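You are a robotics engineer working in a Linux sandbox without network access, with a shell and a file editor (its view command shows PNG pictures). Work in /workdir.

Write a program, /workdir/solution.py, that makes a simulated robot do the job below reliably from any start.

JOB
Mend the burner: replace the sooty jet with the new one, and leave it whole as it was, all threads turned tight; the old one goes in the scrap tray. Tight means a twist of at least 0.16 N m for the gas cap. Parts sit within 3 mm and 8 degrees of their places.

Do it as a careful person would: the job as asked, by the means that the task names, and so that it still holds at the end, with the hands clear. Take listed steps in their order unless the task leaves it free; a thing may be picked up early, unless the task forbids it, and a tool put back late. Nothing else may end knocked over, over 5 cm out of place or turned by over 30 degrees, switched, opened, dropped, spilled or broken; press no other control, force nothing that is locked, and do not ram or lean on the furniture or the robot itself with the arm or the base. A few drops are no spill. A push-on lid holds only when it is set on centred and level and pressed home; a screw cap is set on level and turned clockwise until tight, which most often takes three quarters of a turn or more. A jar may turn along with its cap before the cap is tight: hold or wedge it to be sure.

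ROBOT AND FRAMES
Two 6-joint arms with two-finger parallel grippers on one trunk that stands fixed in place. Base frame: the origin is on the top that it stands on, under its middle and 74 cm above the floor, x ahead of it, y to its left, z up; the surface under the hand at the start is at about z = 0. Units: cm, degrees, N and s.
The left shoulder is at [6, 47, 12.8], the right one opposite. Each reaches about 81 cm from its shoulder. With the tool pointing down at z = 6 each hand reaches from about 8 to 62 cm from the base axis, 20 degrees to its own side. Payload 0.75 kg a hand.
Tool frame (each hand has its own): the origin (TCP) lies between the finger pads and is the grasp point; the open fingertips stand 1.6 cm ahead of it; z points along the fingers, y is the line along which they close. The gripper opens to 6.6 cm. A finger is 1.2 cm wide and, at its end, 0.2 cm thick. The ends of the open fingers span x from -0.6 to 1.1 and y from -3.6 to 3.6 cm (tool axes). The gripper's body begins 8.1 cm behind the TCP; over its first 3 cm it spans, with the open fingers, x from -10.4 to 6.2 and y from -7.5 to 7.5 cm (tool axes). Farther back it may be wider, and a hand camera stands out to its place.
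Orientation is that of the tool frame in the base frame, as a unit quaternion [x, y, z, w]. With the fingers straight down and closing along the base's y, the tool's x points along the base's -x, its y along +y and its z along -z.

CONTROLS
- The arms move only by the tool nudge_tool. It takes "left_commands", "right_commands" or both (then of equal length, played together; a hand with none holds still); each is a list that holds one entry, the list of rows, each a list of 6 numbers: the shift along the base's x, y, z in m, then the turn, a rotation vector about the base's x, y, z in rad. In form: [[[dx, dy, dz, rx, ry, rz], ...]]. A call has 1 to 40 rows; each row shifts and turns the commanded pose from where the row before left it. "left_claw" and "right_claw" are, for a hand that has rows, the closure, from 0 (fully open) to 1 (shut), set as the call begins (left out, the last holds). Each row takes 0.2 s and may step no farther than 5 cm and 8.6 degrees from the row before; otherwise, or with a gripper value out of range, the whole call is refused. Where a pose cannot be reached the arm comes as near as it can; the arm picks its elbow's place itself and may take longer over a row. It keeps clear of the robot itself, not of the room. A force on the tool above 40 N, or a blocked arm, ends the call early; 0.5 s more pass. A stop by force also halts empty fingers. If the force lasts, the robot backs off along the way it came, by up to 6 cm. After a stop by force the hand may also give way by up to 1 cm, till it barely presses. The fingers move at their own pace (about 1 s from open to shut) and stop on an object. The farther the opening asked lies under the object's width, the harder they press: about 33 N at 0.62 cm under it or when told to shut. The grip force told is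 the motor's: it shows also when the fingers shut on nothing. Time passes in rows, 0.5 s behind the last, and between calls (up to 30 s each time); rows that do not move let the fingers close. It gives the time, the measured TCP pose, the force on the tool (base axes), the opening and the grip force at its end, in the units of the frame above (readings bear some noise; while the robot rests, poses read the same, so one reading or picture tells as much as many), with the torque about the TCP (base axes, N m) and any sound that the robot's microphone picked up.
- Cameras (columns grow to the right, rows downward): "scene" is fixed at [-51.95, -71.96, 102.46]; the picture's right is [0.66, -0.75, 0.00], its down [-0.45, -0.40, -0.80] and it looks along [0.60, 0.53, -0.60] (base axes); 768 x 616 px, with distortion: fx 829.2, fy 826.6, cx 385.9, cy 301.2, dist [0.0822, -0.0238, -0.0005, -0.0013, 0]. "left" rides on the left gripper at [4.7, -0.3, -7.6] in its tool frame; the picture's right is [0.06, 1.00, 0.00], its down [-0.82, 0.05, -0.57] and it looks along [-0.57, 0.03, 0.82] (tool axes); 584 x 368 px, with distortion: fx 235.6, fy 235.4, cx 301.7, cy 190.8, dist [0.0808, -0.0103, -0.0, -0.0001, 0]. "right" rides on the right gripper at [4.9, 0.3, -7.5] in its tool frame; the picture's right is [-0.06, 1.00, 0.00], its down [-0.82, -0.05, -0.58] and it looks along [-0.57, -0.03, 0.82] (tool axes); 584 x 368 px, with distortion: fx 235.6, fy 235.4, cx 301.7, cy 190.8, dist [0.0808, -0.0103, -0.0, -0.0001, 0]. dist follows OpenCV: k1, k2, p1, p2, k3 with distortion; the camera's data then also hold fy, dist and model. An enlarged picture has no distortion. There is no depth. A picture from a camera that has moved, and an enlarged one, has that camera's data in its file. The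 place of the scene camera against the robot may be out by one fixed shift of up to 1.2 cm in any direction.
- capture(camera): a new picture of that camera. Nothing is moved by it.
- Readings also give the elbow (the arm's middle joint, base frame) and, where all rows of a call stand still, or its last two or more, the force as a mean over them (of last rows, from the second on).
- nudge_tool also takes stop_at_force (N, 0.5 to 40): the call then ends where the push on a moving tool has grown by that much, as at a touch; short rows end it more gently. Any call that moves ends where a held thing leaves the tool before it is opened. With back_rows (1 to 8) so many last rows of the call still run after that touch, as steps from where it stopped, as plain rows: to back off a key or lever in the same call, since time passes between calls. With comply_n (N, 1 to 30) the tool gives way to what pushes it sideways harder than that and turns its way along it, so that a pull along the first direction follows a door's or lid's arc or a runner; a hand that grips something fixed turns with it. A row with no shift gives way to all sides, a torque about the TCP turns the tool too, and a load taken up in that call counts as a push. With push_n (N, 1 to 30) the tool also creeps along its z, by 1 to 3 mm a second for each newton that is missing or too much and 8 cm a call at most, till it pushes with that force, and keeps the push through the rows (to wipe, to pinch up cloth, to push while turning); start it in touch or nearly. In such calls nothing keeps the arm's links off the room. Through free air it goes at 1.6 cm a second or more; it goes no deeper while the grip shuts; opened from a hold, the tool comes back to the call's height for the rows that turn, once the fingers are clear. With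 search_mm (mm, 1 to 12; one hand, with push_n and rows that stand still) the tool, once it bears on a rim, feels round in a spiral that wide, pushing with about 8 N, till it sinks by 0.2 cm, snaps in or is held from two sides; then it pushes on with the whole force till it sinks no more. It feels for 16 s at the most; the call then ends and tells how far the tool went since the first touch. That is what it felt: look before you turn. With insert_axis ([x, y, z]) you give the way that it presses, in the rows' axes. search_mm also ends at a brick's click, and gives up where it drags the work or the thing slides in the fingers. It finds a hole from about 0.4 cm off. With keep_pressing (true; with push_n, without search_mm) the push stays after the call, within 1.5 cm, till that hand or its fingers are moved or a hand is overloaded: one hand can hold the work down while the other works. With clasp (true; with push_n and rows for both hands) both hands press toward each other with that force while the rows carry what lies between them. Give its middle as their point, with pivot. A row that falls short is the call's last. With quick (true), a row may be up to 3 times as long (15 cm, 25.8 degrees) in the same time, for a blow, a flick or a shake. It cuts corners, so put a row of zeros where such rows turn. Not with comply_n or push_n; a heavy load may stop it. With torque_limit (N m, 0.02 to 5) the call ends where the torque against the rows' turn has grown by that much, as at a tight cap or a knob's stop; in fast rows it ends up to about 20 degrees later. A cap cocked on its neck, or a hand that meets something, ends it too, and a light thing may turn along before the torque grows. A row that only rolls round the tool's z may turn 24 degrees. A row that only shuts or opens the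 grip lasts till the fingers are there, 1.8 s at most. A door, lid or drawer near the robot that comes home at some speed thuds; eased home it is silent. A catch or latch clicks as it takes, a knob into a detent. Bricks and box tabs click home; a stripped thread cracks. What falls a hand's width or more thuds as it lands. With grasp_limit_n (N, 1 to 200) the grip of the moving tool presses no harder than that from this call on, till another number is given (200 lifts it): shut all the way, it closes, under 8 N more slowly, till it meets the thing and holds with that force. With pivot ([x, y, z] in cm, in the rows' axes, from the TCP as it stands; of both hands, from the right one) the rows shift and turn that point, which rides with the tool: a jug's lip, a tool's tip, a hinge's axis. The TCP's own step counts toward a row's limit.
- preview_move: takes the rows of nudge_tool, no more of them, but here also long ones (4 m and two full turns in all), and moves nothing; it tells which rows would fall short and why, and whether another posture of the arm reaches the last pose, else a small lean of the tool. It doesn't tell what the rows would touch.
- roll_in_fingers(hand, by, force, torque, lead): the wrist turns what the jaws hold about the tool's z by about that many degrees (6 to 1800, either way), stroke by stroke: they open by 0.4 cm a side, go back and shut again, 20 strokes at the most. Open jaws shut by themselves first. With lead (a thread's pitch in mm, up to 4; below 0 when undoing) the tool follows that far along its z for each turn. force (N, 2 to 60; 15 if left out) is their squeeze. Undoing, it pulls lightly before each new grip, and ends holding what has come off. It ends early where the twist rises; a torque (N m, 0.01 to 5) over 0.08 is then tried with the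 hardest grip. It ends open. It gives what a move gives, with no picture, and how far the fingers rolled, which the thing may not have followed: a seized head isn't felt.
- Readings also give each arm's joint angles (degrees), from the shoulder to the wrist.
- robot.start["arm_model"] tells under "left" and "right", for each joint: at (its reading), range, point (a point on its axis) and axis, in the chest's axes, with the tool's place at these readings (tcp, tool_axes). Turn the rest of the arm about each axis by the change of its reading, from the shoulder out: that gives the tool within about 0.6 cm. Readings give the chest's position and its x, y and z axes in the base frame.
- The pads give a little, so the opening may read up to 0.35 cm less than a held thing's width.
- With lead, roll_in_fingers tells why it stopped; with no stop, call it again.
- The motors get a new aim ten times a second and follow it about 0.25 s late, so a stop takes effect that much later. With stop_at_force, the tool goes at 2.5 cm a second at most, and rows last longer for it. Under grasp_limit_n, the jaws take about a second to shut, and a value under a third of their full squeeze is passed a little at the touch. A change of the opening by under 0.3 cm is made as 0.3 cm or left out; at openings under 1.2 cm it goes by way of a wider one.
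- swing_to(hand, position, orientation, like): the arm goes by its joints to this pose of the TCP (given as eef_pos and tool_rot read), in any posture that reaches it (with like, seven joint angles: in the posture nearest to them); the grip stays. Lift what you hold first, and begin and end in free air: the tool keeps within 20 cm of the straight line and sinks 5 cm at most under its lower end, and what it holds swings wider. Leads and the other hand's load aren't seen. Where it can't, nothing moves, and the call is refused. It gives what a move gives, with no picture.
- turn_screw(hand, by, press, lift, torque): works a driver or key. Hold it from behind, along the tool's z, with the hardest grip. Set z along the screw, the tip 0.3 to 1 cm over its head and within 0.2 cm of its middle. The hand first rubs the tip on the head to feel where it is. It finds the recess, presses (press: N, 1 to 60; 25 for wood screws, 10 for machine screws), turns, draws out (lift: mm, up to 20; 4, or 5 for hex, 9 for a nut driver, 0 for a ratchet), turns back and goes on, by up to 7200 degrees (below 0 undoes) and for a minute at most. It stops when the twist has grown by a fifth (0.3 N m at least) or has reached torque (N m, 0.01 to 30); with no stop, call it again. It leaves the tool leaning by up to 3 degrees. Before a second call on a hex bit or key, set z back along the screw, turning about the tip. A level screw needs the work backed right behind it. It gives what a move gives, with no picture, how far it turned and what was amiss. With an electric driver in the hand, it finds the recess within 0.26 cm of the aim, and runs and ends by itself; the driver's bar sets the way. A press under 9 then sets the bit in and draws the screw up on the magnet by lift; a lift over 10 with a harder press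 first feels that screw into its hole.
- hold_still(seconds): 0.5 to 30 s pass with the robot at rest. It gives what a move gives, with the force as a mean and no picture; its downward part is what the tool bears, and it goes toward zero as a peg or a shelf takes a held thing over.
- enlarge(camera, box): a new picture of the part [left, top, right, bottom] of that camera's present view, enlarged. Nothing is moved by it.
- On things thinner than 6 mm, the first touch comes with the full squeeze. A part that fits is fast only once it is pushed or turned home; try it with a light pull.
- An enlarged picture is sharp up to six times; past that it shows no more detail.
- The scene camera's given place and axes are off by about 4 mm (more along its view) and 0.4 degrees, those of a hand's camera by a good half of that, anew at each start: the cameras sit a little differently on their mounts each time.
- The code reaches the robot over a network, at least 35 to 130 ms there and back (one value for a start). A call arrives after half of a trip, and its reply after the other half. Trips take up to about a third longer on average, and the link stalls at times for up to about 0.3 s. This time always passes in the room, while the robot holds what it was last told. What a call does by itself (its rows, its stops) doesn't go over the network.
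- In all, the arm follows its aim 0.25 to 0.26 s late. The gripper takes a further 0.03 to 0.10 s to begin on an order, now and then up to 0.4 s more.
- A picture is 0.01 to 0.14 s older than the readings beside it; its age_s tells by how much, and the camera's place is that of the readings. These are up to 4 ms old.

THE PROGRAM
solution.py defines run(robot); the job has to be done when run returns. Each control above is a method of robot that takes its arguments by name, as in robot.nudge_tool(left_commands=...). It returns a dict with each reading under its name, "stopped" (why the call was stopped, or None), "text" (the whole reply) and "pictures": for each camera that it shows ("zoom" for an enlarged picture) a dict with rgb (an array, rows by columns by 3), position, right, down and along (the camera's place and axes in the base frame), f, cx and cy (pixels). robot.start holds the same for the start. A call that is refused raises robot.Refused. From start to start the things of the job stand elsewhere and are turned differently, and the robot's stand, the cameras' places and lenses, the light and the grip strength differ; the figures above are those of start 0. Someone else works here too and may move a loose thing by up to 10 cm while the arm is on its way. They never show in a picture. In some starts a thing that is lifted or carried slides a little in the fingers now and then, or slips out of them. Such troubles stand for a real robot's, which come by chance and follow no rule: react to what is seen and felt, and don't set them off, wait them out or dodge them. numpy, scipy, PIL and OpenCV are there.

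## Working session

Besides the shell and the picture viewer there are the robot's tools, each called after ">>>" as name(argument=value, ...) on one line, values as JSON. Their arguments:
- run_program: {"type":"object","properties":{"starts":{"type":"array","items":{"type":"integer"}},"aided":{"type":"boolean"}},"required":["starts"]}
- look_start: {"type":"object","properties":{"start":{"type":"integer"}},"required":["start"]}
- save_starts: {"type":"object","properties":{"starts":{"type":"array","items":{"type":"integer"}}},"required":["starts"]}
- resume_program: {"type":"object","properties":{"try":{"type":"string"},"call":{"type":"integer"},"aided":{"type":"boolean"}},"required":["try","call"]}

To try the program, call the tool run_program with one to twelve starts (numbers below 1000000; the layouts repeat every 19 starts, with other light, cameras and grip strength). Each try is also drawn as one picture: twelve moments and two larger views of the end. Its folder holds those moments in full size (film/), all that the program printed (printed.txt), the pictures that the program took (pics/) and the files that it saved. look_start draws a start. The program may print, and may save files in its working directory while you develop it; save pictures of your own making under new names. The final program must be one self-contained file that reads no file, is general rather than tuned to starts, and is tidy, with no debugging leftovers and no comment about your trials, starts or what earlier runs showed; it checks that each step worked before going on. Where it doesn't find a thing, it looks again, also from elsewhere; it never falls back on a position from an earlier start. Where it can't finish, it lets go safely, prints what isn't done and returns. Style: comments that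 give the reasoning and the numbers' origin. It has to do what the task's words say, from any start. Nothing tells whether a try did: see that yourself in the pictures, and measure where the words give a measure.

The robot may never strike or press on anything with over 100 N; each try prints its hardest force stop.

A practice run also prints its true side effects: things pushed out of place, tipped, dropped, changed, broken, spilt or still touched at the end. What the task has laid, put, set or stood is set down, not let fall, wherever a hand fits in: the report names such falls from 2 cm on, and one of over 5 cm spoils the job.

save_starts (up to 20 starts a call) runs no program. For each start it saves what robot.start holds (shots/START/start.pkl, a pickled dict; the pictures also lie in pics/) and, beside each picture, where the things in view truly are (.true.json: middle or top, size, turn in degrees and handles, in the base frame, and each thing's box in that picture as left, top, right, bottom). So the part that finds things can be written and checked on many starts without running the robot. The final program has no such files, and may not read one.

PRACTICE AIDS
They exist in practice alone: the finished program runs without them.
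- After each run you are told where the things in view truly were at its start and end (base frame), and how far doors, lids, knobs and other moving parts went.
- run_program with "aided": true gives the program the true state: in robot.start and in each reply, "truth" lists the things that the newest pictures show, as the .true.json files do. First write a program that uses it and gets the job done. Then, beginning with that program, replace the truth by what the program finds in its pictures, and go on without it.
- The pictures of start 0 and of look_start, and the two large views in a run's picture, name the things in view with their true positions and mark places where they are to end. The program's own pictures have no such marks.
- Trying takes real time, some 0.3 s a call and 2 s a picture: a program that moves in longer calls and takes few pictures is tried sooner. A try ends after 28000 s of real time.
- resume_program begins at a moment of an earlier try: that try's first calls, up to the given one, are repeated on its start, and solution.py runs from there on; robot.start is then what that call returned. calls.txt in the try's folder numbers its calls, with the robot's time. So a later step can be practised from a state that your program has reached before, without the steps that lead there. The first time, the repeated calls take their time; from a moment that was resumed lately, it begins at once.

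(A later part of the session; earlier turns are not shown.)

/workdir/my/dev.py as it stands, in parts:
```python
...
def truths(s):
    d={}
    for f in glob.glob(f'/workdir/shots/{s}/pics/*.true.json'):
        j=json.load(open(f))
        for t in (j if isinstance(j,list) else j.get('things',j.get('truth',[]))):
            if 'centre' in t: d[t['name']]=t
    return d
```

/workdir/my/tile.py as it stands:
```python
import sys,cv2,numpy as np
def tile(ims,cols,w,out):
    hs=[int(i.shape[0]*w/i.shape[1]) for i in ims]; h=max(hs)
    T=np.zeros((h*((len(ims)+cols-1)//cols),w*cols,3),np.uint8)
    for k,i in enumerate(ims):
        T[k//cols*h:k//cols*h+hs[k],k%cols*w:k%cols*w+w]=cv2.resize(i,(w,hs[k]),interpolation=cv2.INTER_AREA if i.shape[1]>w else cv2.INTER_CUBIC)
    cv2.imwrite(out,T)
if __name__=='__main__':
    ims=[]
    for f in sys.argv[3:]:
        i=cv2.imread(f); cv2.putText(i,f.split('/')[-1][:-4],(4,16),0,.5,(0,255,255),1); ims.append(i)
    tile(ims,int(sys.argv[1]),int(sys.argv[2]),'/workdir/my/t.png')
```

```bash
cd /workdir && cat my/dbg.py my/dev.py my/e3.py my/build.sh; ls runs | tail -20; for s in 0 2 12; do echo == $s; cat runs/013_start$s/log.txt | cut -c1-200; done
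```

```text
# ---- development only ----
import pickle, time, traceback, os
np.set_printoptions(precision=2,suppress=True,linewidth=200)
LOG=open('log.txt','w'); NOW=[0.]; NFIT=[0]; NCALL=[0]; BENCH=[None]
def say(*a):
    print(f'{NOW[0]:6.1f} #{NCALL[0]}',*a,file=LOG,flush=True)
def overlay(p,scene,text=''):
    im=(255*(p.rgb[:,:,::-1]/255.)**.75).astype(np.uint8).copy()
    pieces,T=scene[0]; o=Outline(p,pieces,T,scene[1:])
    if len(o.points):
        px,n=o.place(T); m,_,w=o.match(T,3)
        for a,b,c in zip(px,m,w):
            ok=c>.3 and np.linalg.norm(a-b)<1.5
            cv2.circle(im,tuple((a*16).astype(int)),14,(0,255,255) if ok else (255,0,255),-1,cv2.LINE_AA,4)
    cv2.putText(im,text,(5,16),0,.55,(255,255,255),1)
    return im
_best_fit=best_fit
def best_fit(pictures,pieces,pivot,guesses,others,reach,*a,**k):
    t=time.process_time(); f=_best_fit(pictures,pieces,pivot,guesses,others,reach,*a,**k); NFIT[0]+=1
    name=next((n for n in ('BURNER','CAP','FILTER','OLD_JET','NEW_JET','RACK','TRAY') if globals()[n] is pieces),'fingers' if len(pieces)==4 else 'whole')
    G=guesses[0][0]; d=apply(f.pose,pivot)-apply(G,pivot)
    say(f'  fit{NFIT[0]} {name} sup {f.support:.2f} at',apply(f.pose,pivot),'moved',d,'rot',np.degrees(rotvec(f.pose@inv(G))).round(1),'z',f.pose[:3,2],f'{time.process_time()-t:.1f}s')
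    for i,p in enumerate(pictures): cv2.imwrite(f'fit{NFIT[0]:03d}{"abc"[i]}_{name}.jpg',overlay(p,[(pieces,f.pose)]+list(others),f'{NFIT[0]} {name} {f.support:.2f}'),[1,88])
    pickle.dump(dict(pics=[{k:v for k,v in p.__dict__.items() if k not in('smooth','tint','rgb')}|dict(jpg=cv2.imencode('.png',p.rgb)[1]) for p in pictures],name=name,pivot=pivot,guesses=guesses,others=[(next((n for n in ('BURNER','CAP','FILTER','OLD_JET','NEW_JET','RACK','TRAY','LEAFLET') if globals()[n] is q),None) or float(q[0].corners[0,1]*2+.02),T) for q,T in others],reach=reach,a=a,k=k,pose=f.pose,support=f.support),open(f'fit{NFIT[0]:03d}.pkl','wb')) if KEEP else None
    return f
KEEP=False
class Spy:
    def __init__(s,robot): s._r=robot; s.start=robot.start; s.Refused=robot.Refused; s.truth={}
    def __getattr__(s,n):
        f=getattr(s._r,n)
        def g(**k):
            r=f(**k); NOW[0]=r.get('time_s',NOW[0]); NCALL[0]+=1; s.last=r
            for t in r.get('truth',[]) or []:
                if 'centre' in t: s.truth[t['name']]=t
            if n not in('capture','enlarge'):
                h='left' if 'left_commands' in k else 'right' if 'right_commands' in k else (BENCH[0].active.side if BENCH[0] and BENCH[0].active else 'right')
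                o={a:b for a,b in k.items() if 'commands' not in a}; snd=[l for l in r['text'].split('\n') if 'sound' in l or 'heard' in l or 'felt' in l]
                say('   ',n[:5],h[0],len(k.get(h+'_commands',[[]])[0]),o or '','F',np.array(r[h+'_contact_force']).round(0),'Tz',r[h+'_ft_torque'][2],'op',r[h+'_opening'],'STOP '+r['stopped'] if r['stopped'] else '',*snd)
            return r
        return g
def trace(cls,*names):
    for n in names:
        def w(f,n):
            def g(self,*a,**k):
                say('>',n,*[getattr(x,'name',None) or getattr(x,'side','') for x in a if hasattr(x,'name') or hasattr(x,'side')])
                if isinstance(self,Bench): BENCH[0]=self
                return f(self,*a,**k)
            return g
        setattr(cls,n,w(getattr(cls,n),n))
_home=Arm.home_in
def home_in(self,T,back,tol,point=np.zeros(3)):
    play=self.play; out=[]
    def p(*a,**k):
        r=play(*a,**k); out.append(apply(self.tool,point)-apply(T,point)); return r
    self.play=p
    try: return _home(self,T,back,tol,point)
    finally: del self.play; say('  home_in',*out,'rot',difference(self.tool,T)[3:].round(1),'sag',self.sag)
Arm.home_in=home_in
trace(Bench,'seek','learn','spot','park')
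import json,glob,sys,os,pickle,time
sys.path.insert(0,'/workdir/my')
from tile import tile
for _f in sorted(glob.glob('/workdir/src/[0-8]*.py')): exec(compile(open(_f).read(),_f,'exec'))
np.set_printoptions(precision=3,suppress=True,linewidth=200)
def loadpic(f):
    f=f[:-4] if f.endswith('.png') else f
    if not os.path.exists(f+'.json'):
        a,b=f.split("/"); f=(glob.glob(f"/workdir/runs/{a}/pics/{b}*.json") or glob.glob(f"/workdir/runs/{a}*/pics/{b}*.json"))[0][:-5]
    c=json.load(open(f+'.json')); c['rgb']=cv2.imread(f+'.png')[:,:,::-1].copy(); return Picture(c)
def overlay(p,scene,k=2,text='',only=None):
    im=cv2.resize(p.rgb[:,:,::-1],None,fx=k,fy=k,interpolation=cv2.INTER_CUBIC)
    im=(255*(im/255.)**.75).astype(np.uint8)
    for i,(pieces,T) in enumerate(scene[:only]):
        if not any(q.outline for q in pieces): continue
        o=Outline(p,pieces,T,scene[:i]+scene[i+1:])
        if not len(o.points): continue
        px,n=o.place(T); m,_,w=o.match(T,3)
        for a,b,c in zip(px,m,w):
            ok=c>.3 and np.linalg.norm(a-b)<1.5
            cv2.circle(im,tuple(((a+.5)*k*16-8).astype(int)),int(16*max(1,k*.7)),(0,255,255) if ok else (255,0,255),-1,cv2.LINE_AA,4)
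    cv2.putText(im,text,(5,14*k),0,.45*k,(255,255,255),k)
    return im
def truths(s):
    d={}
    for f in glob.glob(f'/workdir/shots/{s}/pics/*.true.json'):
        j=json.load(open(f))
        for t in (j if isinstance(j,list) else j.get('things',j.get('truth',[]))):
            if 'centre' in t: d[t['name']]=t
    return d
def run(robot):
    robot=Spy(robot); b=Bench(robot)
    try:
        b.survey()
        for t in b.things:
            if t.pose is not None: print(t.name,t.pose[:3,3],t.middle,round(heading(t.pose[:,0]),1),round(heading(t.pose[:,2]),1))
        for a in b.arms.values(): say(a.side,a.chain.offsets,a.chain.foot[:3,3],a.chain.tip[:3,3],len(a.sightings))
        a=b.arms['right']; B=b.burner.pose[:3,3]; rad=heading(B-a.chain.shoulder); D=np.diag([-1.,1,-1])
        for R in (turn(Z,rad)@turn(Y,-15)@D, turn(Z,rad+50)@turn(Y,-75)@D@turn(Z,180)):
            T=pose(B+Z*24,R); b.travel(a,a.chain.solve(T)); say('q',a.q)
            for k in range(4):
                a.home_in(shifted(T,np.r_[np.random.uniform(-.2,.2,2),-1.5]),Z*1.5,.02)
                G=shifted(a.chain.forward(a.meant),-Z*1.); a.glide(G); say('glide',difference(a.tool,G))
    except Exception: print(traceback.format_exc())
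#!/bin/bash
# usage: build.sh [extra files appended]  (no args: the final program)
cd /workdir
if [ $# -eq 0 ]; then cat src/[0-9]*.py > solution.py; else cat src/[0-8]*.py "$@" > solution.py; fi
python3 -m py_compile solution.py && wc -l solution.py
002_start1
003_start1
004_start12
005_start12
006_start12
007_start12
008_start12
009_start12
010_start10
010_start3
010_start4
010_start6
011_start6
012_start16
012_start4
012_start7
013_start0
013_start12
013_start2
== 0
   0.0 #0 > park left
   2.8 #1     nudge l 11  F [11. -1.  9.] Tz 0.06 op 6.6 
   2.8 #1 > park right
   4.0 #2     nudge r 3  F [12.  0. 10.] Tz 0.06 op 6.6 
   4.0 #3 > seek burner
   6.7 #4     nudge r 9  F [-9. -6. -3.] Tz 0.14 op 6.6 
   6.7 #5 > spot right burner
   6.7 #6   fit1 BURNER sup 0.44 at [23.72 56.8   8.11] moved [1.32 7.6  0.11] rot [-1.1  0.5  1.4] z [0.01 0.02 1.  ] 0.1s
   6.7 #6   fit2 BURNER sup 0.60 at [25.99 59.54  7.84] moved [ 3.59 10.34 -0.16] rot [   1.1    0.5 -103.8] z [-0.01 -0.02  1.  ] 0.5s
   6.7 #7   fit3 BURNER sup 0.49 at [26.68  3.78  9.58] moved [-3.32  2.98  1.58] rot [ 3.4 -1.4  2.1] z [-0.02 -0.06  1.  ] 0.2s
   6.7 #7   fit4 BURNER sup 0.62 at [27.74  2.33 11.74] moved [-2.26  1.53  3.74] rot [ -5.4   0.9 164.2] z [-0.06  0.02  1.  ] 0.6s
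   6.7 #7 > park right
  10.8 #8     nudge r 9  F [11.  1.  7.] Tz 0.01 op 6.6 
  13.6 #9     nudge l 11  F [ 7. -3.  5.] Tz 0.04 op 6.6 
  13.6 #10   fit5 fingers sup 1.00 at [22.21 30.54 31.55] moved [-0.04  0.16  0.13] rot [-0.   0.  -0.2] z [ 0.02 -0.08 -1.  ] 0.0s
  13.6 #10 > learn left
  16.1 #11     nudge l 9  F [-9. 14. -7.] Tz 0.0 op 6.6 
  16.1 #12   fit6 whole sup 0.49 at [27.29  3.28  9.66] moved [-0.39  0.94 -3.08] rot [ 1.9 -0.7  4.6] z [-0.08 -0.02  1.  ] 0.2s
  20.2 #13     nudge l 16  F [-2. 12. -5.] Tz -0.06 op 6.6 
  20.2 #14   fit7 whole sup 0.63 at [27.28  3.74  9.24] moved [-0.4   1.39 -3.5 ] rot [ 2.2 -1.8  5. ] z [-0.09 -0.03  1.  ] 0.2s
  25.6 #15     nudge l 22  F [10. -6. -3.] Tz -0.37 op 6.6 
  25.6 #16   fit8 whole sup 0.08 at [25.09  3.73  8.82] moved [ 1.59  0.84 -0.18] rot [-1.  -0.4  2.7] z [-0.01  0.02  1.  ] 0.2s
  30.5 #17     nudge l 20  F [  3. -14.   3.] Tz 0.22 op 6.6 
  30.5 #18   fit9 whole sup 0.12 at [23.66  4.6   9.15] moved [0.16 1.71 0.15] rot [ 1.  -1.   3.6] z [-0.02 -0.02  1.  ] 0.3s
  37.5 #19     nudge l 30  F [ -2. -14.  -0.] Tz 0.36 op 6.6 
  37.5 #20   fit10 whole sup 0.09 at [24.54  0.63  7.73] moved [ 1.04 -2.26 -1.27] rot [-0.9 -2.5 -0.9] z [-0.04  0.02  1.  ] 0.3s
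  41.0 #21     nudge l 13  F [7. 9. 0.] Tz -0.41 op 6.6 
  41.0 #22   fit11 whole sup 0.07 at [22.9   3.31  8.32] moved [-0.59  0.42 -0.68] rot [ 2.3  0.9 -0.2] z [ 0.02 -0.04  1.  ] 0.3s
  43.7 #23     nudge l 9  F [-1. -3. -8.] Tz 0.19 op 6.6 
  43.7 #24   fit12 whole sup 0.35 at [25.09  3.74  7.84] moved [ 1.59  0.85 -1.16] rot [-0.8 -4.1  3.4] z [-0.07  0.01  1.  ] 0.2s
== 2
   0.0 #0 > park left
   1.2 #1     nudge l 3  F [10. -1.  9.] Tz 0.02 op 6.61 
   1.2 #1 > park right
   4.0 #2     nudge r 10  F [12.  1. 11.] Tz -0.07 op 6.61 
   4.0 #3 > seek burner
   6.7 #4     nudge r 9  F [-11.  -4.  -7.] Tz -0.09 op 6.61 
   6.7 #5 > spot right burner
   6.7 #6   fit1 BURNER sup 0.20 at [20.73 28.75  6.56] moved [-0.07  4.75 -1.44] rot [ 2.1 -1.9 -0.7] z [-0.03 -0.04  1.  ] 0.2s
   6.7 #6   fit2 BURNER sup 0.26 at [23.18 23.85  7.89] moved [ 2.38 -0.15 -0.11] rot [  3.3   0.6 164.8] z [0.04 0.   1.  ] 0.8s
   6.7 #7   fit3 BURNER sup 0.77 at [22.54 -8.59  6.84] moved [-1.46  4.21 -1.16] rot [-1.9 -1.6 -0.3] z [-0.03  0.03  1.  ] 0.2s
   6.7 #7 > park right
  10.6 #8     nudge r 9  F [12.  1. 10.] Tz 0.01 op 6.61 
  13.8 #9     nudge l 13  F [1. 0. 6.] Tz 0.04 op 6.61 
  13.8 #10   fit4 fingers sup 1.00 at [20.69 20.64 26.42] moved [-0.12 -0.03  0.11] rot [-0.   0.  -0.1] z [ 0.01 -0.09 -1.  ] 0.0s
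  13.8 #10 > learn left
  16.3 #11     nudge l 9  F [ -8.  22. -12.] Tz 0.05 op 6.61 
  16.3 #12   fit5 whole sup 0.97 at [21.43 -7.68  9.16] moved [-1.08  0.87  1.32] rot [ 1.7  2.3 -2.9] z [0.01 0.   1.  ] 0.1s
  21.8 #13     nudge l 23  F [-6.  3.  2.] Tz 0.34 op 6.61 
  21.8 #14   fit6 whole sup 0.96 at [22.35 -7.77  9.32] moved [ 0.37 -0.25  0.32] rot [-2.8 -1.3  1.2] z [-0.02  0.05  1.  ] 0.1s
  25.9 #15     nudge l 16  F [ 13. -10.  -2.] Tz -0.41 op 6.61 
  25.9 #16   fit7 whole sup 0.90 at [22.48 -7.79  8.99] moved [-0.03 -0.07 -0.01] rot [ 0.2 -0.  -0. ] z [-0. -0.  1.] 0.1s
  30.6 #17     nudge l 19  F [ 0.  0. -6.] Tz 0.03 op 6.61 
  30.6 #18   fit8 whole sup 0.92 at [22.3  -7.65  8.84] moved [-0.22  0.11 -0.16] rot [0.3 0.3 0. ] z [ 0.   -0.01  1.  ] 0.2s
  30.6 #18 > park left
  35.5 #19     nudge l 19  F [ 8. -2.  0.] Tz 0.01 op 6.61 
  37.6 #20     nudge r 8  F [2. 1. 6.] Tz -0.21 op 6.61 
  37.6 #21   fit9 fingers sup 0.68 at [ 25.86 -38.47  27.21] moved [-0.1   0.03  0.08] rot [ 0. -0. -0.] z [-0.41  0.34 -0.85] 0.1s
  39.4 #22     nudge r 5  F [-10.  -5.  -6.] Tz 0.25 op 6.61 
  39.4 #23   fit10 fingers sup 0.90 at [ 25.67 -30.25  27.17] moved [-0.11  0.03  0.06] rot [ 0.1 -0.1  0.1] z [-0.41  0.34 -0.85] 0.0s
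  39.4 #23 > learn right
  41.7 #24     nudge r 8  F [-14. -11.  -7.] Tz -0.09 op 6.61 
  41.7 #25   fit11 whole sup 0.89 at [22.4  -8.22  7.87] moved [-0.14 -0.41 -1.13] rot [-2.  -2.2 -0.5] z [-0.04  0.04  1.  ] 0.1s
  46.2 #26     nudge r 17  F [15. 13.  6.] Tz 0.15 op 6.61 
  46.2 #27   fit12 whole sup 0.90 at [22.08 -7.65  8.89] moved [ 0.16  0.08 -0.11] rot [-0.1 -0.1  0.3] z [-0.  0.  1.] 0.1s
  52.6 #28     nudge r 26  F [-8. 11. -0.] Tz -0.43 op 6.61 
  52.6 #29   fit13 whole sup 0.83 at [21.64 -7.92  8.61] moved [-0.37 -0.21 -0.39] rot [-0.6  0.5 -0.2] z [0.01 0.01 1.  ] 0.3s
  56.5 #30     nudge r 13  F [-6. 12. -0.] Tz 0.05 op 6.61 
  56.5 #31   fit14 whole sup 0.91 at [22.01 -7.9   8.95] moved [ 0.08 -0.08 -0.05] rot [-0.1 -0.1 -0.2] z [-0.  0.  1.] 0.1s
  56.5 #31 > seek rack new jet scrap tray
  59.2 #32     nudge r 7  F [  4. -11.  -8.] Tz 0.3 op 6.61 
  59.2 #33 > spot right rack
  59.2 #34   fit15 RACK sup 0.12 at [32.1   6.    4.39] moved [-1.5   3.2   0.01] rot [-0.  -0.  -4.7] z [-0.  0.  1.] 0.1s
  59.2 #34   fit16 RACK sup 0.17 at [30.81  0.45  4.39] moved [-2.79 -2.35  0.01] rot [  0.    0.  117.1] z [0. 0. 1.] 0.4s
  59.2 #35   fit17 RACK sup 0.18 at [ 22.92 -10.03   4.37] moved [-2.28  1.97 -0.01] rot [-0.   0.  -0.4] z [0. 0. 1.] 0.1s
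  59.2 #35   fit18 RACK sup 0.18 at [ 22.92 -10.03   4.37] moved [-2.28  1.97 -0.01] rot [  0.    0.  164.6] z [0. 0. 1.] 0.5s
  59.2 #35 > spot right new jet
  59.2 #36   fit19 NEW_JET sup 0.21 at [33.23 -0.03  2.48] moved [ 0.43 -0.43  1.86] rot [ 87.6  68.2 -72.6] z [ 0.02  0.02 -1.  ] 0.4s
  59.2 #36 > spot right scrap tray
  59.2 #37   fit20 TRAY sup 0.43 at [22.46 33.29  1.5 ] moved [0.06 5.29 0.  ] rot [-0. -0. -1.] z [-0.  0.  1.] 0.1s
  59.2 #37   fit21 TRAY sup 0.51 at [23.93 29.99  1.5 ] moved [ 1.53  1.99 -0.  ] rot [-0.  -0.  74.6] z [-0.  0.  1.] 0.6s
  59.2 #38   fit22 TRAY sup 0.61 at [23.54 -7.32  1.5 ] moved [ 3.54 -2.12  0.  ] rot [0.  0.  0.2] z [ 0. -0.  1.] 0.2s
  59.2 #38   fit23 TRAY sup 0.61 at [23.54 -7.32  1.5 ] moved [ 3.54 -2.12  0.  ] rot [  0.   -0.  165.2] z [ 0. -0.  1.] 0.5s
  59.2 #39   fit24 TRAY sup 0.46 at [23.51 -9.43  1.5 ] moved [ 2.71  0.97 -0.  ] rot [ 0.  -0.   0.2] z [-0. -0.  1.] 0.2s
  59.2 #39   fit25 TRAY sup 0.60 at [25.01 -8.8   1.5 ] moved [4.21 1.6  0.  ] rot [ 0.  -0.  75.3] z [ 0. -0.  1.] 0.6s
  66.0 #40     nudge r 8  F [-2.  8.  7.] Tz 0.12 op 6.61 
  66.0 #41 > spot right rack
  66.0 #42   fit26 RACK sup 0.29 at [ 22.05 -35.7    4.35] moved [-0.75  0.7  -0.03] rot [ 0.  -0.   0.1] z [-0. -0.  1.] 0.1s
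  66.0 #42   fit27 RACK sup 0.29 at [ 22.05 -35.7    4.35] moved [-0.75  0.7  -0.03] rot [ -0.   -0.  165.1] z [-0. -0.  1.] 0.6s
  66.0 #43   fit28 RACK sup 0.92 at [ 22.08 -40.84   4.3 ] moved [-0.72  3.96 -0.08] rot [ 0.  -0.   0.1] z [-0. -0.  1.] 0.1s
  66.0 #43 > spot right new jet
  66.0 #44   fit29 NEW_JET sup 0.35 at [28.17  7.9   0.62] moved [ 0.97 -0.5   0.  ] rot [-0.5  1.9 77.8] z [0.21 0.97 0.12] 0.4s
  66.0 #45   fit30 NEW_JET sup 0.74 at [ 25.02 -37.24   0.51] moved [-0.58 -1.64 -0.11] rot [-0.2 -1.3 81.7] z [0.14 0.98 0.16] 0.4s
  66.0 #45 > spot right scrap tray
  66.0 #46   fit31 TRAY sup 0.85 at [21.28 -7.21  1.5 ] moved [-1.12  3.99 -0.  ] rot [0.  0.  0.1] z [ 0. -0.  1.] 0.2s
  66.0 #46 left [-0.19  0.15  0.14  1.46 -0.72 -3.41] [-0.42  0.01 -0.06] [-0.02 -0.04 -0.18] 4
  66.0 #46 right [-0.41 -0.09  0.18  2.27  1.16 -0.24] [0.43 0.09 0.19] [-0.08  0.02 -0.2 ] 4
  72.6 #47     nudge r 18  F [ -6. -12.  -5.] Tz 0.03 op 6.61 
  72.6 #47 q [69.09  2.35 86.68 -1.84 75.7   0.77]
  74.8 #48     nudge r 8  F [ 5. 14.  4.] Tz -0.02 op 6.61 
  77.2 #49     nudge r 9  F [ 5. 15.  4.] Tz -0.03 op 6.61 
  79.4 #50     nudge r 8  F [ 5. 17.  6.] Tz -0.04 op 6.61 
  81.6 #51     nudge r 8  F [ 6. 17.  6.] Tz -0.05 op 6.61 
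  83.8 #52     nudge r 8  F [ 6. 18.  7.] Tz -0.06 op 6.61 
  83.8 #52   home_in [ 0.03 -0.07 -0.75] [-0.07  0.05 -0.03] [-0.1   0.04 -0.03] [-0.04 -0.09  0.02] [0.03 0.04 0.03] rot [-0.1  0.1 -0.2] sag [ 0.22 -0.73 -0.32 -0.84 -0.25  0.57]
  85.1 #53     nudge r 4  F [ 5. 15.  6.] Tz -0.06 op 6.61 
  85.1 #53 glide [ 0.09  0.02 -0.06  0.14 -0.06  0.23]
  87.3 #54     nudge r 8  F [ 7. 18.  7.] Tz -0.09 op 6.61 
  89.5 #55     nudge r 8  F [ 6. 17.  7.] Tz -0.04 op 6.61 
  91.7 #56     nudge r 8  F [ 5. 18.  6.] Tz -0.05 op 6.61 
  93.9 #57     nudge r 8  F [ 6. 17.  6.] Tz -0.07 op 6.61 
  96.0 #58     nudge r 8  F [ 6. 17.  6.] Tz -0.02 op 6.61 
  96.0 #58   home_in [0.01 0.13 0.06] [ 0.04 -0.2  -0.11] [0.08 0.02 0.09] [-0.08  0.04 -0.01] [-0.02  0.   -0.13] rot [0.2 0.1 0.2] sag [ 0.24 -0.7  -0.56 -0.83  0.02  0.68]
  97.4 #59     nudge r 4  F [ 6. 14.  6.] Tz -0.02 op 6.61 
  97.4 #59 glide [ 0.11 -0.06  0.31  0.05 -0.36  0.14]
  99.6 #60     nudge r 8  F [ 6. 17.  7.] Tz 0.01 op 6.61 
 101.7 #61     nudge r 8  F [ 5. 17.  5.] Tz -0.03 op 6.61 
 103.9 #62     nudge r 8  F [ 6. 17.  7.] Tz 0.01 op 6.61 
 106.2 #63     nudge r 8  F [ 6. 17.  6.] Tz -0.08 op 6.61 
 108.3 #64     nudge r 8  F [ 6. 17.  6.] Tz -0.06 op 6.61 
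 108.3 #64   home_in [0.1  0.07 0.06] [-0.12 -0.02  0.02] [ 0.08 -0.21  0.09] [-0.05  0.11 -0.02] [-0.08 -0.04 -0.07] rot [-0.1  0.2 -0.4] sag [ 0.14 -0.57 -0.57 -0.7  -0.17  0.23]
 109.7 #65     nudge r 4  F [ 5. 13.  6.] Tz -0.05 op 6.61 
 109.7 #65 glide [ 0.1  -0.09  0.03  0.09 -0.23  0.3 ]
 111.8 #66     nudge r 8  F [ 6. 17.  7.] Tz -0.06 op 6.61 
 114.0 #67     nudge r 8  F [ 7. 18.  7.] Tz -0.04 op 6.61 
 116.2 #68     nudge r 8  F [ 5. 18.  6.] Tz -0.08 op 6.61 
 118.3 #69     nudge r 8  F [ 6. 18.  7.] Tz -0.02 op 6.61 
 120.5 #70     nudge r 8  F [ 6. 17.  6.] Tz -0.03 op 6.61 
 120.5 #70   home_in [0.11 0.04 0.1 ] [-0.03 -0.06  0.01] [-0.11  0.02 -0.08] [ 0.14  0.21 -0.02] [ 0.03 -0.15  0.05] rot [ 0.  -0.1  0.1] sag [ 0.28 -0.75 -0.24 -0.7  -0.26  0.89]
 121.8 #71     nudge r 4  F [ 4. 12.  6.] Tz -0.02 op 6.61 
 121.8 #71 glide [ 0.08 -0.09  0.18  0.37 -0.16 -0.03]
 126.8 #72     nudge r 22  F [-0.  0.  5.] Tz 0.18 op 6.61 
 126.8 #72 q [ 43.7   -0.62 116.28  78.21  67.81  69.44]
 129.2 #73     nudge r 9  F [2. 1. 6.] Tz 0.43 op 6.61 
 131.9 #74     nudge r 11  F [1. 1. 6.] Tz 0.39 op 6.61 
 134.7 #75     nudge r 11  F [2. 1. 6.] Tz 0.42 op 6.61 
 137.5 #76     nudge r 11  F [2. 1. 6.] Tz 0.43 op 6.61 
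 140.2 #77     nudge r 11  F [2. 1. 6.] Tz 0.43 op 6.61 
 140.2 #77   home_in [-0.4  -0.22  0.19] [-0.   -0.1   0.19] [-0.02  0.13 -0.13] [-0.06 -0.04  0.04] [ 0.14 -0.02 -0.02] rot [ 0.2  0.3 -0.1] sag [-0.11  0.85 -0.65  0.71  0.9  -1.2 ]
 141.6 #78     nudge r 4  F [3. 0. 6.] Tz 0.37 op 6.61 
 141.6 #78 glide [ 0.12 -0.06  0.04 -0.05  0.   -0.54]
 144.3 #79     nudge r 11  F [1. 0. 7.] Tz 0.42 op 6.61 
 147.1 #80     nudge r 11  F [1. 1. 6.] Tz 0.4 op 6.61 
 149.9 #81     nudge r 11  F [2. 2. 7.] Tz 0.44 op 6.61 
 152.6 #82     nudge r 11  F [1. 1. 6.] Tz 0.43 op 6.61 
 155.4 #83     nudge r 11  F [1. 2. 6.] Tz 0.33 op 6.61 
 155.4 #83   home_in [ 0.04 -0.04 -0.02] [-0.21  0.02  0.12] [ 0.2   0.02 -0.1 ] [-0.15 -0.02  0.06] [ 0.17 -0.04 -0.22] rot [-0.2 -0.2 -0.1] sag [-0.03  0.81 -0.71  0.97  1.02 -1.2 ]
 156.8 #84     nudge r 4  F [2. 1. 6.] Tz 0.04 op 6.61 
 156.8 #84 glide [ 0.16  0.01  0.01 -0.17 -0.01 -0.43]
 159.5 #85     nudge r 11  F [1. 2. 6.] Tz 0.35 op 6.61 
 162.3 #86     nudge r 11  F [2. 0. 6.] Tz 0.41 op 6.61 
 165.0 #87     nudge r 11  F [1. 2. 6.] Tz 0.28 op 6.61 
 167.8 #88     nudge r 11  F [2. 1. 5.] Tz 0.41 op 6.61 
 170.6 #89     nudge r 11  F [2. 1. 6.] Tz 0.4 op 6.61 
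 170.6 #89   home_in [-0.06 -0.02  0.14] [-0.01  0.06  0.04] [ 0.04 -0.21 -0.12] [ 0.01  0.08 -0.  ] [-0.11  0.21  0.15] rot [0.2 0.3 0.3] sag [-0.25  0.81 -0.44  0.85  0.8  -1.46]
 171.9 #90     nudge r 4  F [2. 1. 6.] Tz 0.39 op 6.61 
 171.9 #90 glide [-0.02 -0.16 -0.01 -0.11 -0.02 -0.14]
 174.7 #91     nudge r 11  F [2. 1. 7.] Tz 0.44 op 6.61 
 177.4 #92     nudge r 11  F [2. 1. 7.] Tz 0.42 op 6.61 
 177.4 #92   home_in [ 0.09 -0.07 -0.09] [-0.02 -0.01 -0.06] rot [ 0.4  0.2 -0. ] sag [-0.09  0.76 -0.75  0.67  0.84 -1.04]
 178.8 #93     nudge r 4  F [2. 2. 6.] Tz 0.38 op 6.61 
 178.8 #93 glide [ 0.09 -0.07  0.18  0.01 -0.01 -0.37]
== 12
   0.0 #0 > park left
   1.2 #1     nudge l 3  F [10. -1. 10.] Tz 0.05 op 6.6 
   1.2 #1 > park right
   3.9 #2     nudge r 10  F [11.  2. 10.] Tz -0.04 op 6.6 
   3.9 #3 > seek burner
   6.7 #4     nudge r 9  F [-8. -4. -4.] Tz 0.08 op 6.6 
   6.7 #5 > spot right burner
   6.7 #6   fit1 BURNER sup 0.21 at [22.59 21.17  8.58] moved [ 0.19 -0.83  0.58] rot [-1.7  3.4 -0.4] z [0.06 0.03 1.  ] 0.2s
   6.7 #6   fit2 BURNER sup 0.16 at [23.21 24.17  8.89] moved [0.81 2.17 0.89] rot [ -5.1  -2.3 163. ] z [-0.07 -0.02  1.  ] 0.9s
   6.7 #7   fit3 BURNER sup 0.78 at [ 22.78 -12.4    7.18] moved [-1.22  4.   -0.82] rot [-0.7 -1.3 -1.6] z [-0.02  0.01  1.  ] 0.2s
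   6.7 #7 > park right
  10.9 #8     nudge r 9  F [12.  1.  9.] Tz 0.01 op 6.6 
  14.2 #9     nudge l 13  F [-4. 11. -8.] Tz 0.01 op 6.6 
  14.2 #10   fit4 fingers sup 0.99 at [20.76 16.5  26.49] moved [-0.16 -0.2  -0.05] rot [-0.   0.2  0.1] z [ 0.   -0.09 -1.  ] 0.0s
  14.2 #10 > learn left
  16.8 #11     nudge l 9  F [ -8.  26. -13.] Tz -0.07 op 6.6 
  16.8 #12   fit5 whole sup 0.90 at [ 20.9  -11.94   8.99] moved [-1.86  0.45  0.81] rot [ 1.2  4.9 -2. ] z [ 0.06 -0.01  1.  ] 0.1s
  21.2 #13     nudge l 17  F [  6. -18.   4.] Tz -0.1 op 6.6 
  21.2 #14   fit6 whole sup 0.92 at [ 23.5  -12.54   9.18] moved [ 0.42 -0.3   0.18] rot [-0.4 -1.4  0.9] z [-0.02  0.01  1.  ] 0.1s
  26.8 #15     nudge l 23  F [  7. -11.  -3.] Tz -0.23 op 6.6 
  26.8 #16   fit7 whole sup 0.79 at [ 23.97 -11.99   8.77] moved [ 0.2   0.2  -0.23] rot [ 0.4 -0.6  0.6] z [-0.01 -0.01  1.  ] 0.3s
  31.0 #17     nudge l 15  F [-9.  8. -2.] Tz 0.2 op 6.6 
  31.0 #18   fit8 whole sup 0.93 at [ 23.9  -12.2    8.96] moved [ 0.   -0.05 -0.04] rot [-0.2 -0.1 -0.1] z [-0.  0.  1.] 0.1s
  31.0 #18 > park left
  36.0 #19     nudge l 20  F [ 2. -1. -8.] Tz 0.03 op 6.6 
  38.0 #20     nudge r 7  F [13. -2.  6.] Tz -0.24 op 6.6 
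  38.0 #21   fit9 fingers sup 1.00 at [ 23.13 -42.9   26.89] moved [ 0.18  0.29 -0.16] rot [ 0.  -0.1  0.1] z [-0.27  0.46 -0.84] 0.0s
  38.0 #21 > learn right
  41.1 #22     nudge r 11  F [-13. -10.  -6.] Tz 0.18 op 6.6 
  41.1 #23   fit10 whole sup 0.91 at [ 22.32 -12.6    8.35] moved [-1.59 -0.42 -0.65] rot [-0.8 -1.5 -2.7] z [-0.03  0.01  1.  ] 0.2s
  46.4 #24     nudge r 20  F [ 2. -0. -5.] Tz 0.04 op 6.6 
  46.4 #25   fit11 whole sup 0.96 at [ 21.8  -12.53   9.06] moved [-0.36  0.06  0.06] rot [0.3 0.4 0.1] z [ 0.01 -0.01  1.  ] 0.2s
  51.9 #26     nudge r 21  F [-2.  4.  6.] Tz -0.26 op 6.6 
  51.9 #27   fit12 whole sup 0.89 at [ 22.28 -12.8    8.77] moved [ 0.08 -0.08 -0.23] rot [-0.3  0.2 -0.2] z [0.   0.01 1.  ] 0.1s
  58.8 #28     nudge r 27  F [-2.  2. -5.] Tz -0.17 op 6.6 
  58.8 #29   fit13 whole sup 0.90 at [ 22.26 -12.69   8.98] moved [ 0.09  0.02 -0.02] rot [ 0.   0.1 -0. ] z [ 0. -0.  1.] 0.2s
  58.8 #29 > seek rack new jet scrap tray
  62.1 #30     nudge r 9  F [  0.   2. -10.] Tz 0.04 op 6.6 
  62.1 #31 > spot right rack
  62.1 #32   fit14 RACK sup 0.96 at [ 22.31 -45.66   4.3 ] moved [-1.29 -0.06 -0.08] rot [ 0.  -0.1  0.1] z [-0. -0.  1.] 0.1s
  62.1 #32 > spot right new jet
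  62.1 #33   fit15 NEW_JET sup 0.26 at [35.31 -0.59  0.59] moved [-0.69  0.61 -0.03] rot [ -4.4  -2.3 121.4] z [-0.53  0.84  0.11] 0.4s
  62.1 #33 > spot right scrap tray
  62.1 #34   fit16 TRAY sup 0.44 at [ 23.77 -12.16   1.5 ] moved [1.77 3.44 0.  ] rot [ 0.  -0.   0.2] z [-0. -0.  1.] 0.1s
  62.1 #34   fit17 TRAY sup 0.51 at [ 25.27 -12.94   1.5 ] moved [ 3.27  2.66 -0.  ] rot [-0.  -0.  75.2] z [-0. -0.  1.] 0.6s
  62.1 #35   fit18 TRAY sup 0.58 at [23.76 -5.33  1.5 ] moved [3.36 5.07 0.  ] rot [-0.   0.  -0.1] z [0. 0. 1.] 0.1s
  62.1 #35   fit19 TRAY sup 0.58 at [23.76 -5.33  1.5 ] moved [3.36 5.07 0.  ] rot [  0.    0.  164.9] z [0. 0. 1.] 0.5s
  62.1 #35 > park right
  67.7 #36     nudge r 11  F [ -9.   1. -13.] Tz -0.05 op 6.6 
  70.0 #37     nudge l 8  F [ -5.   8. -10.] Tz 0.04 op 6.6 
  70.0 #38 > spot left new jet
  70.0 #38 > spot left scrap tray
  70.0 #39   fit20 TRAY sup 0.66 at [21.96 23.36  1.51] moved [-0.04 -0.24  0.01] rot [ 0.  -0.   0.3] z [-0. -0.  1.] 0.2s
  72.6 #40     nudge l 7  F [-4. 12. -8.] Tz -0.03 op 6.6 
  72.6 #41 > spot left new jet
  72.6 #42   fit21 NEW_JET sup 0.34 at [ 27.47 -38.27   0.6 ] moved [-0.13 -1.07 -0.02] rot [   0.5   -0.4 -162.1] z [-0.94 -0.3   0.14] 0.4s
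  72.6 #42 > park left
  76.6 #43     nudge l 13  F [10. -1.  8.] Tz 0.02 op 6.6 
  79.4 #44     nudge r 11  F [-10.  -8.  -9.] Tz -0.05 op 6.6 
  79.4 #45 > spot right new jet
  79.4 #46   fit22 NEW_JET sup 0.33 at [13.72  3.77  2.5 ] moved [-0.68  0.97  1.88] rot [ 65.   81.9 -56. ] z [-0.  0. -1.] 0.4s
  79.4 #47   fit23 NEW_JET sup 0.95 at [  9.27 -14.78   0.64] moved [ 1.67 -0.78  0.02] rot [ -1.7  -1.  159.6] z [-0.93  0.34  0.13] 0.2s
  79.4 #47 left [-0.96  0.22 -0.23  4.12 -1.48 -3.51] [-0.73 -0.23 -0.31] [-0.02  0.01 -0.26] 4
  79.4 #47 right [-0.04  0.32 -0.22  0.63  1.57 -1.04] [0.75 0.31 0.1 ] [ 0.08  0.03 -0.22] 4
  82.8 #48     nudge r 8  F [2. 4. 8.] Tz 0.02 op 6.6 
  82.8 #48 q [65.83 -6.93 97.71 -0.54 73.22  2.16]
  85.0 #49     nudge r 8  F [ 5. 15.  6.] Tz 0.01 op 6.6 
  87.2 #50     nudge r 8  F [ 6. 15.  7.] Tz -0.03 op 6.6 
  89.5 #51     nudge r 8  F [ 5. 15.  7.] Tz 0.0 op 6.6 
  91.7 #52     nudge r 8  F [ 5. 15.  6.] Tz -0.07 op 6.6 
  94.0 #53     nudge r 8  F [ 5. 14.  7.] Tz -0.06 op 6.6 
  94.0 #53   home_in [-0.24 -0.09 -0.41] [ 0.12  0.1  -0.19] [-0.07 -0.17  0.18] [-0.07  0.14 -0.1 ] [0.05 0.01 0.04] rot [0.2 0.1 0.4] sag [ 0.14 -0.41 -0.33 -0.83 -0.09  0.8 ]
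  95.4 #54     nudge r 4  F [ 5. 10.  7.] Tz 0.01 op 6.6 
  95.4 #54 glide [ 0.16 -0.11  0.15  0.12 -0.4  -0.11]
  97.6 #55     nudge r 8  F [ 5. 14.  6.] Tz -0.06 op 6.6 
  99.8 #56     nudge r 8  F [ 6. 14.  6.] Tz -0.03 op 6.6 
 102.0 #57     nudge r 8  F [ 5. 14.  6.] Tz -0.06 op 6.6 
 104.3 #58     nudge r 8  F [ 6. 14.  7.] Tz -0.03 op 6.6 
 106.5 #59     nudge r 8  F [ 6. 14.  7.] Tz -0.07 op 6.6 
 106.5 #59   home_in [ 0.09 -0.04 -0.01] [-0.12 -0.05  0.07] [ 0.06  0.06 -0.04] [-0.03  0.08 -0.  ] [-0.04 -0.03  0.1 ] rot [-0.1 -0.2 -0.3] sag [-0.17 -0.47 -0.03 -0.36 -0.47  0.04]
 108.1 #60     nudge r 5  F [ 4. 11.  6.] Tz -0.01 op 6.6 
 108.1 #60 glide [ 0.06 -0.15 -0.16  0.38  0.02  0.22]
 110.4 #61     nudge r 8  F [ 6. 15.  7.] Tz -0.01 op 6.6 
 112.6 #62     nudge r 8  F [ 7. 14.  7.] Tz -0.02 op 6.6 
 114.8 #63     nudge r 8  F [ 5. 15.  6.] Tz -0.04 op 6.6 
 117.0 #64     nudge r 8  F [ 5. 14.  7.] Tz -0.05 op 6.6 
 119.3 #65     nudge r 8  F [ 5. 15.  7.] Tz -0.04 op 6.6 
 119.3 #65   home_in [-0.03 -0.04 -0.12] [ 0.08  0.01 -0.04] [ 0.03 -0.    0.02] [-0.14 -0.01  0.02] [ 0.01  0.04 -0.11] rot [ 0.  -0.1  0.1] sag [-0.03 -0.44 -0.52 -0.78  0.    0.41]
 120.7 #66     nudge r 4  F [ 4. 12.  8.] Tz -0.03 op 6.6 
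 120.7 #66 glide [ 0.12 -0.13  0.04  0.2  -0.09  0.1 ]
 122.9 #67     nudge r 8  F [ 6. 15.  7.] Tz -0.03 op 6.6 
 125.2 #68     nudge r 8  F [ 5. 15.  6.] Tz -0.07 op 6.6 
 127.4 #69     nudge r 8  F [ 6. 16.  8.] Tz -0.08 op 6.6 
 129.6 #70     nudge r 8  F [ 4. 14.  6.] Tz -0.08 op 6.6 
 131.8 #71     nudge r 8  F [ 6. 14.  7.] Tz -0.07 op 6.6 
 131.8 #71   home_in [0.09 0.02 0.1 ] [-0.1  -0.03  0.01] [ 0.09 -0.04  0.09] [-0.01  0.02 -0.06] [ 0.1   0.14 -0.01] rot [ 0.1  0.  -0. ] sag [ 0.12 -0.76  0.09 -0.78 -0.36  0.31]
 133.3 #72     nudge r 4  F [5. 9. 5.] Tz 0.03 op 6.6 
 133.3 #72 glide [ 0.12 -0.12  0.01 -0.1  -0.28  0.15]
 138.3 #73     nudge r 22  F [ 9.  9. -0.] Tz -0.32 op 6.6 
 138.3 #73 q [ 36.09  -8.21 125.21  78.42  70.81  68.01]
 140.8 #74     nudge r 9  F [3. 0. 7.] Tz 0.42 op 6.6 
 143.6 #75     nudge r 11  F [1. 1. 6.] Tz 0.34 op 6.6 
 146.2 #76     nudge r 10  F [2. 1. 6.] Tz 0.43 op 6.6 
 148.8 #77     nudge r 10  F [2. 1. 7.] Tz 0.45 op 6.6 
 151.5 #78     nudge r 10  F [1. 1. 6.] Tz 0.45 op 6.6 
 151.5 #78   home_in [-0.44 -0.25  0.  ] [-0.06  0.05  0.04] [ 0.06 -0.02 -0.05] [-0.05 -0.05  0.13] [-0.    0.01 -0.09] rot [-0.2 -0.2  0.1] sag [-0.43  1.02 -0.46  0.93  1.03 -1.44]
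 152.9 #79     nudge r 4  F [1. 1. 6.] Tz 0.34 op 6.6 
 152.9 #79 glide [ 0.08 -0.03  0.05 -0.17  0.06  0.  ]
 155.7 #80     nudge r 11  F [2. 2. 6.] Tz 0.45 op 6.6 
 158.3 #81     nudge r 10  F [4. 1. 6.] Tz 0.41 op 6.6 
 161.0 #82     nudge r 10  F [1. 1. 6.] Tz 0.44 op 6.6 
 163.6 #83     nudge r 10  F [2. 2. 6.] Tz 0.34 op 6.6 
 166.2 #84     nudge r 10  F [2. 1. 6.] Tz 0.44 op 6.6 
 166.2 #84   home_in [ 0.06 -0.04  0.01] [ 0.08  0.05 -0.16] [-0.05 -0.08  0.18] [0.03 0.17 0.02] [ 0.04 -0.02 -0.03] rot [ 0.   0.1 -0.1] sag [-0.38  0.77 -0.25  0.65  1.03 -1.53]
 167.7 #85     nudge r 4  F [3. 0. 6.] Tz 0.39 op 6.6 
 167.7 #85 glide [ 0.06 -0.09  0.03 -0.15  0.01 -0.36]
 170.5 #86     nudge r 11  F [3. 1. 6.] Tz 0.45 op 6.6 
 173.1 #87     nudge r 10  F [ 2. -0.  7.] Tz 0.42 op 6.6 
 175.8 #88     nudge r 10  F [-0. -1.  5.] Tz 0.35 op 6.6 
 178.4 #89     nudge r 10  F [1. 1. 7.] Tz 0.35 op 6.6 
 181.0 #90     nudge r 10  F [1. 2. 7.] Tz 0.42 op 6.6 
 181.0 #90   home_in [-0.01 -0.06  0.02] [ 0.01  0.04 -0.03] [-0.02 -0.1  -0.06] [-0.04 -0.   -0.02] [ 0.09 -0.    0.07] rot [ 0.1 -0.1  0.1] sag [-0.17  0.9  -0.27  0.97  0.89 -1.6 ]
 182.4 #91     nudge r 4  F [2. 1. 6.] Tz 0.45 op 6.6 
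 182.4 #91 glide [ 0.01 -0.06 -0.04  0.16 -0.05  0.06]
 185.3 #92     nudge r 11  F [2. 1. 6.] Tz 0.47 op 6.6 
 187.9 #93     nudge r 10  F [1. 1. 6.] Tz 0.41 op 6.6 
 190.5 #94     nudge r 10  F [1. 1. 6.] Tz 0.4 op 6.6 
 193.2 #95     nudge r 10  F [1. 1. 7.] Tz 0.45 op 6.6 
 195.8 #96     nudge r 10  F [-1. -1.  4.] Tz 0.31 op 6.6 
 195.8 #96   home_in [-0.13 -0.03 -0.1 ] [ 0.04 -0.08 -0.01] [-0.    0.07  0.03] [0.05 0.04 0.  ] [-0.04 -0.12  0.03] rot [ 0.2  0.2 -0.2] sag [-0.07  1.13 -0.69  0.79  0.88 -1.41]
 197.2 #97     nudge r 4  F [ 2. -0.  6.] Tz 0.41 op 6.6 
 197.2 #97 glide [ 0.13 -0.02 -0.03 -0.09  0.   -0.06]
```

```bash
cd /workdir && python3 my/tile.py 3 560 runs/013_start0/fit001a* runs/013_start0/fit002a* runs/013_start0/fit003a* runs/013_start0/fit004a* runs/013_start0/fit006a* runs/013_start2/fit031a* runs/013_start2/fit030a* runs/013_start12/fit020a* runs/013_start2/fit009a*; ls runs/013_start0/pics | head -40
```

```text
000_left.json
000_left.png
000_right.json
000_right.png
000_scene.json
000_scene.png
003_scene.json
003_scene.png
005_right.json
005_right.png
006_zoom.json
006_zoom.png
007_zoom.json
007_zoom.png
011_zoom.json
011_zoom.png
014_zoom.json
014_zoom.png
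016_zoom.json
016_zoom.png
019_zoom.json
019_zoom.png
021_zoom.json
021_zoom.png
024_zoom.json
024_zoom.png
026_zoom.json
026_zoom.png
029_zoom.json
029_zoom.png
```

View /workdir/my/t.png

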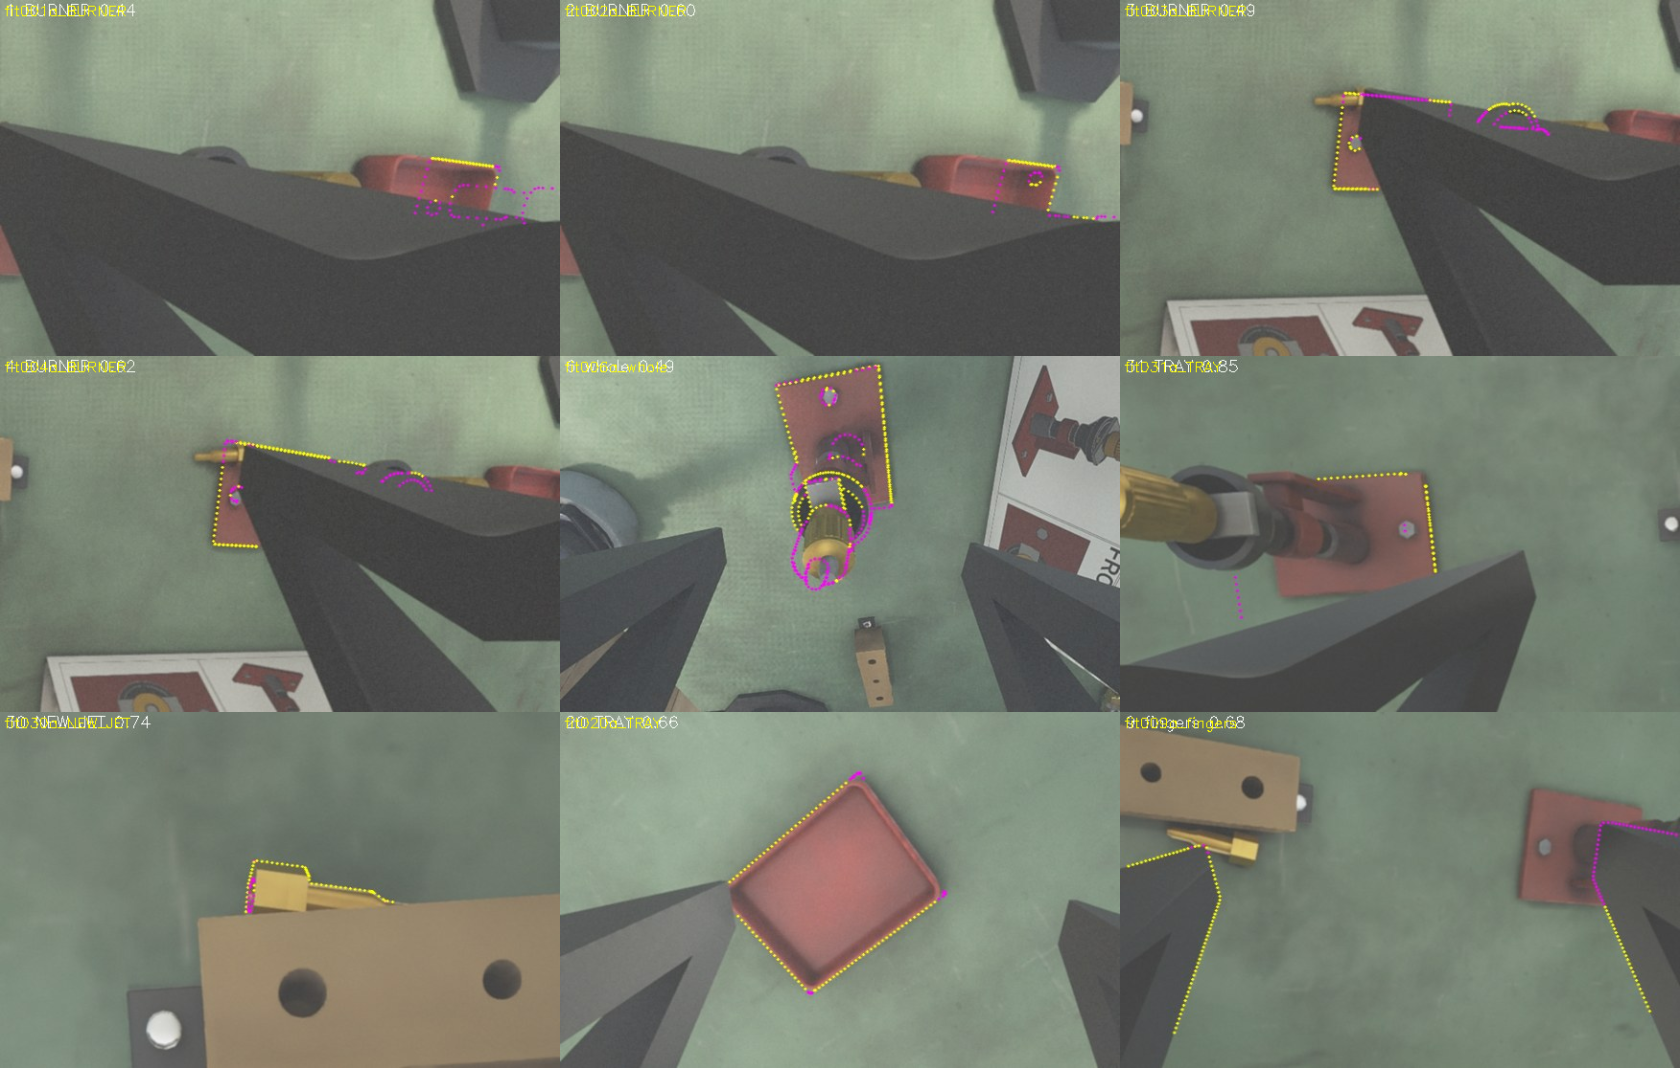

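```bash
cd /workdir && export OMP_NUM_THREADS=1 && cat > my/t20.py <<'E'
exec(open('my/dev.py').read())
for s in range(19):
    t=truths(s)
    if s==0: print(list(t)); print(t['new jet'] if 'new jet' in t else '')
    f=lambda n:[k for k in t if n in k]
    j=t[f('new')[0]] if f('new') else None; l=t[f('leaflet')[0]] if f('leaflet') else None; b=t[f('burner')[0]]
    print(s,'B',np.round(b['centre'][:2],1),'jet',j and (np.round(j['centre'],1),j.get('turn')),'leaf',l and (np.round(l['centre'][:2],1),l.get('turn')))
E
python3 my/t20.py
```

```text
['new jet', 'gas cap', 'leaflet', 'scrap tray']
{'name': 'new jet', 'centre': [24.2, -4.5, 1.0], 'size': [1.6, 1.8, 5.0], 'yaw': 98.0, 'tilt': 71, 'foot_top_z': [-0.6, 2.6], 'box': [107, -7, 144, 4]}Traceback (most recent call last):
  File "/workdir/my/t20.py", line 6, in <module>
    j=t[f('new')[0]] if f('new') else None; l=t[f('leaflet')[0]] if f('leaflet') else None; b=t[f('burner')[0]]
                                                                                                ~~~~~~~~~~~^^^
IndexError: list index out of range
```

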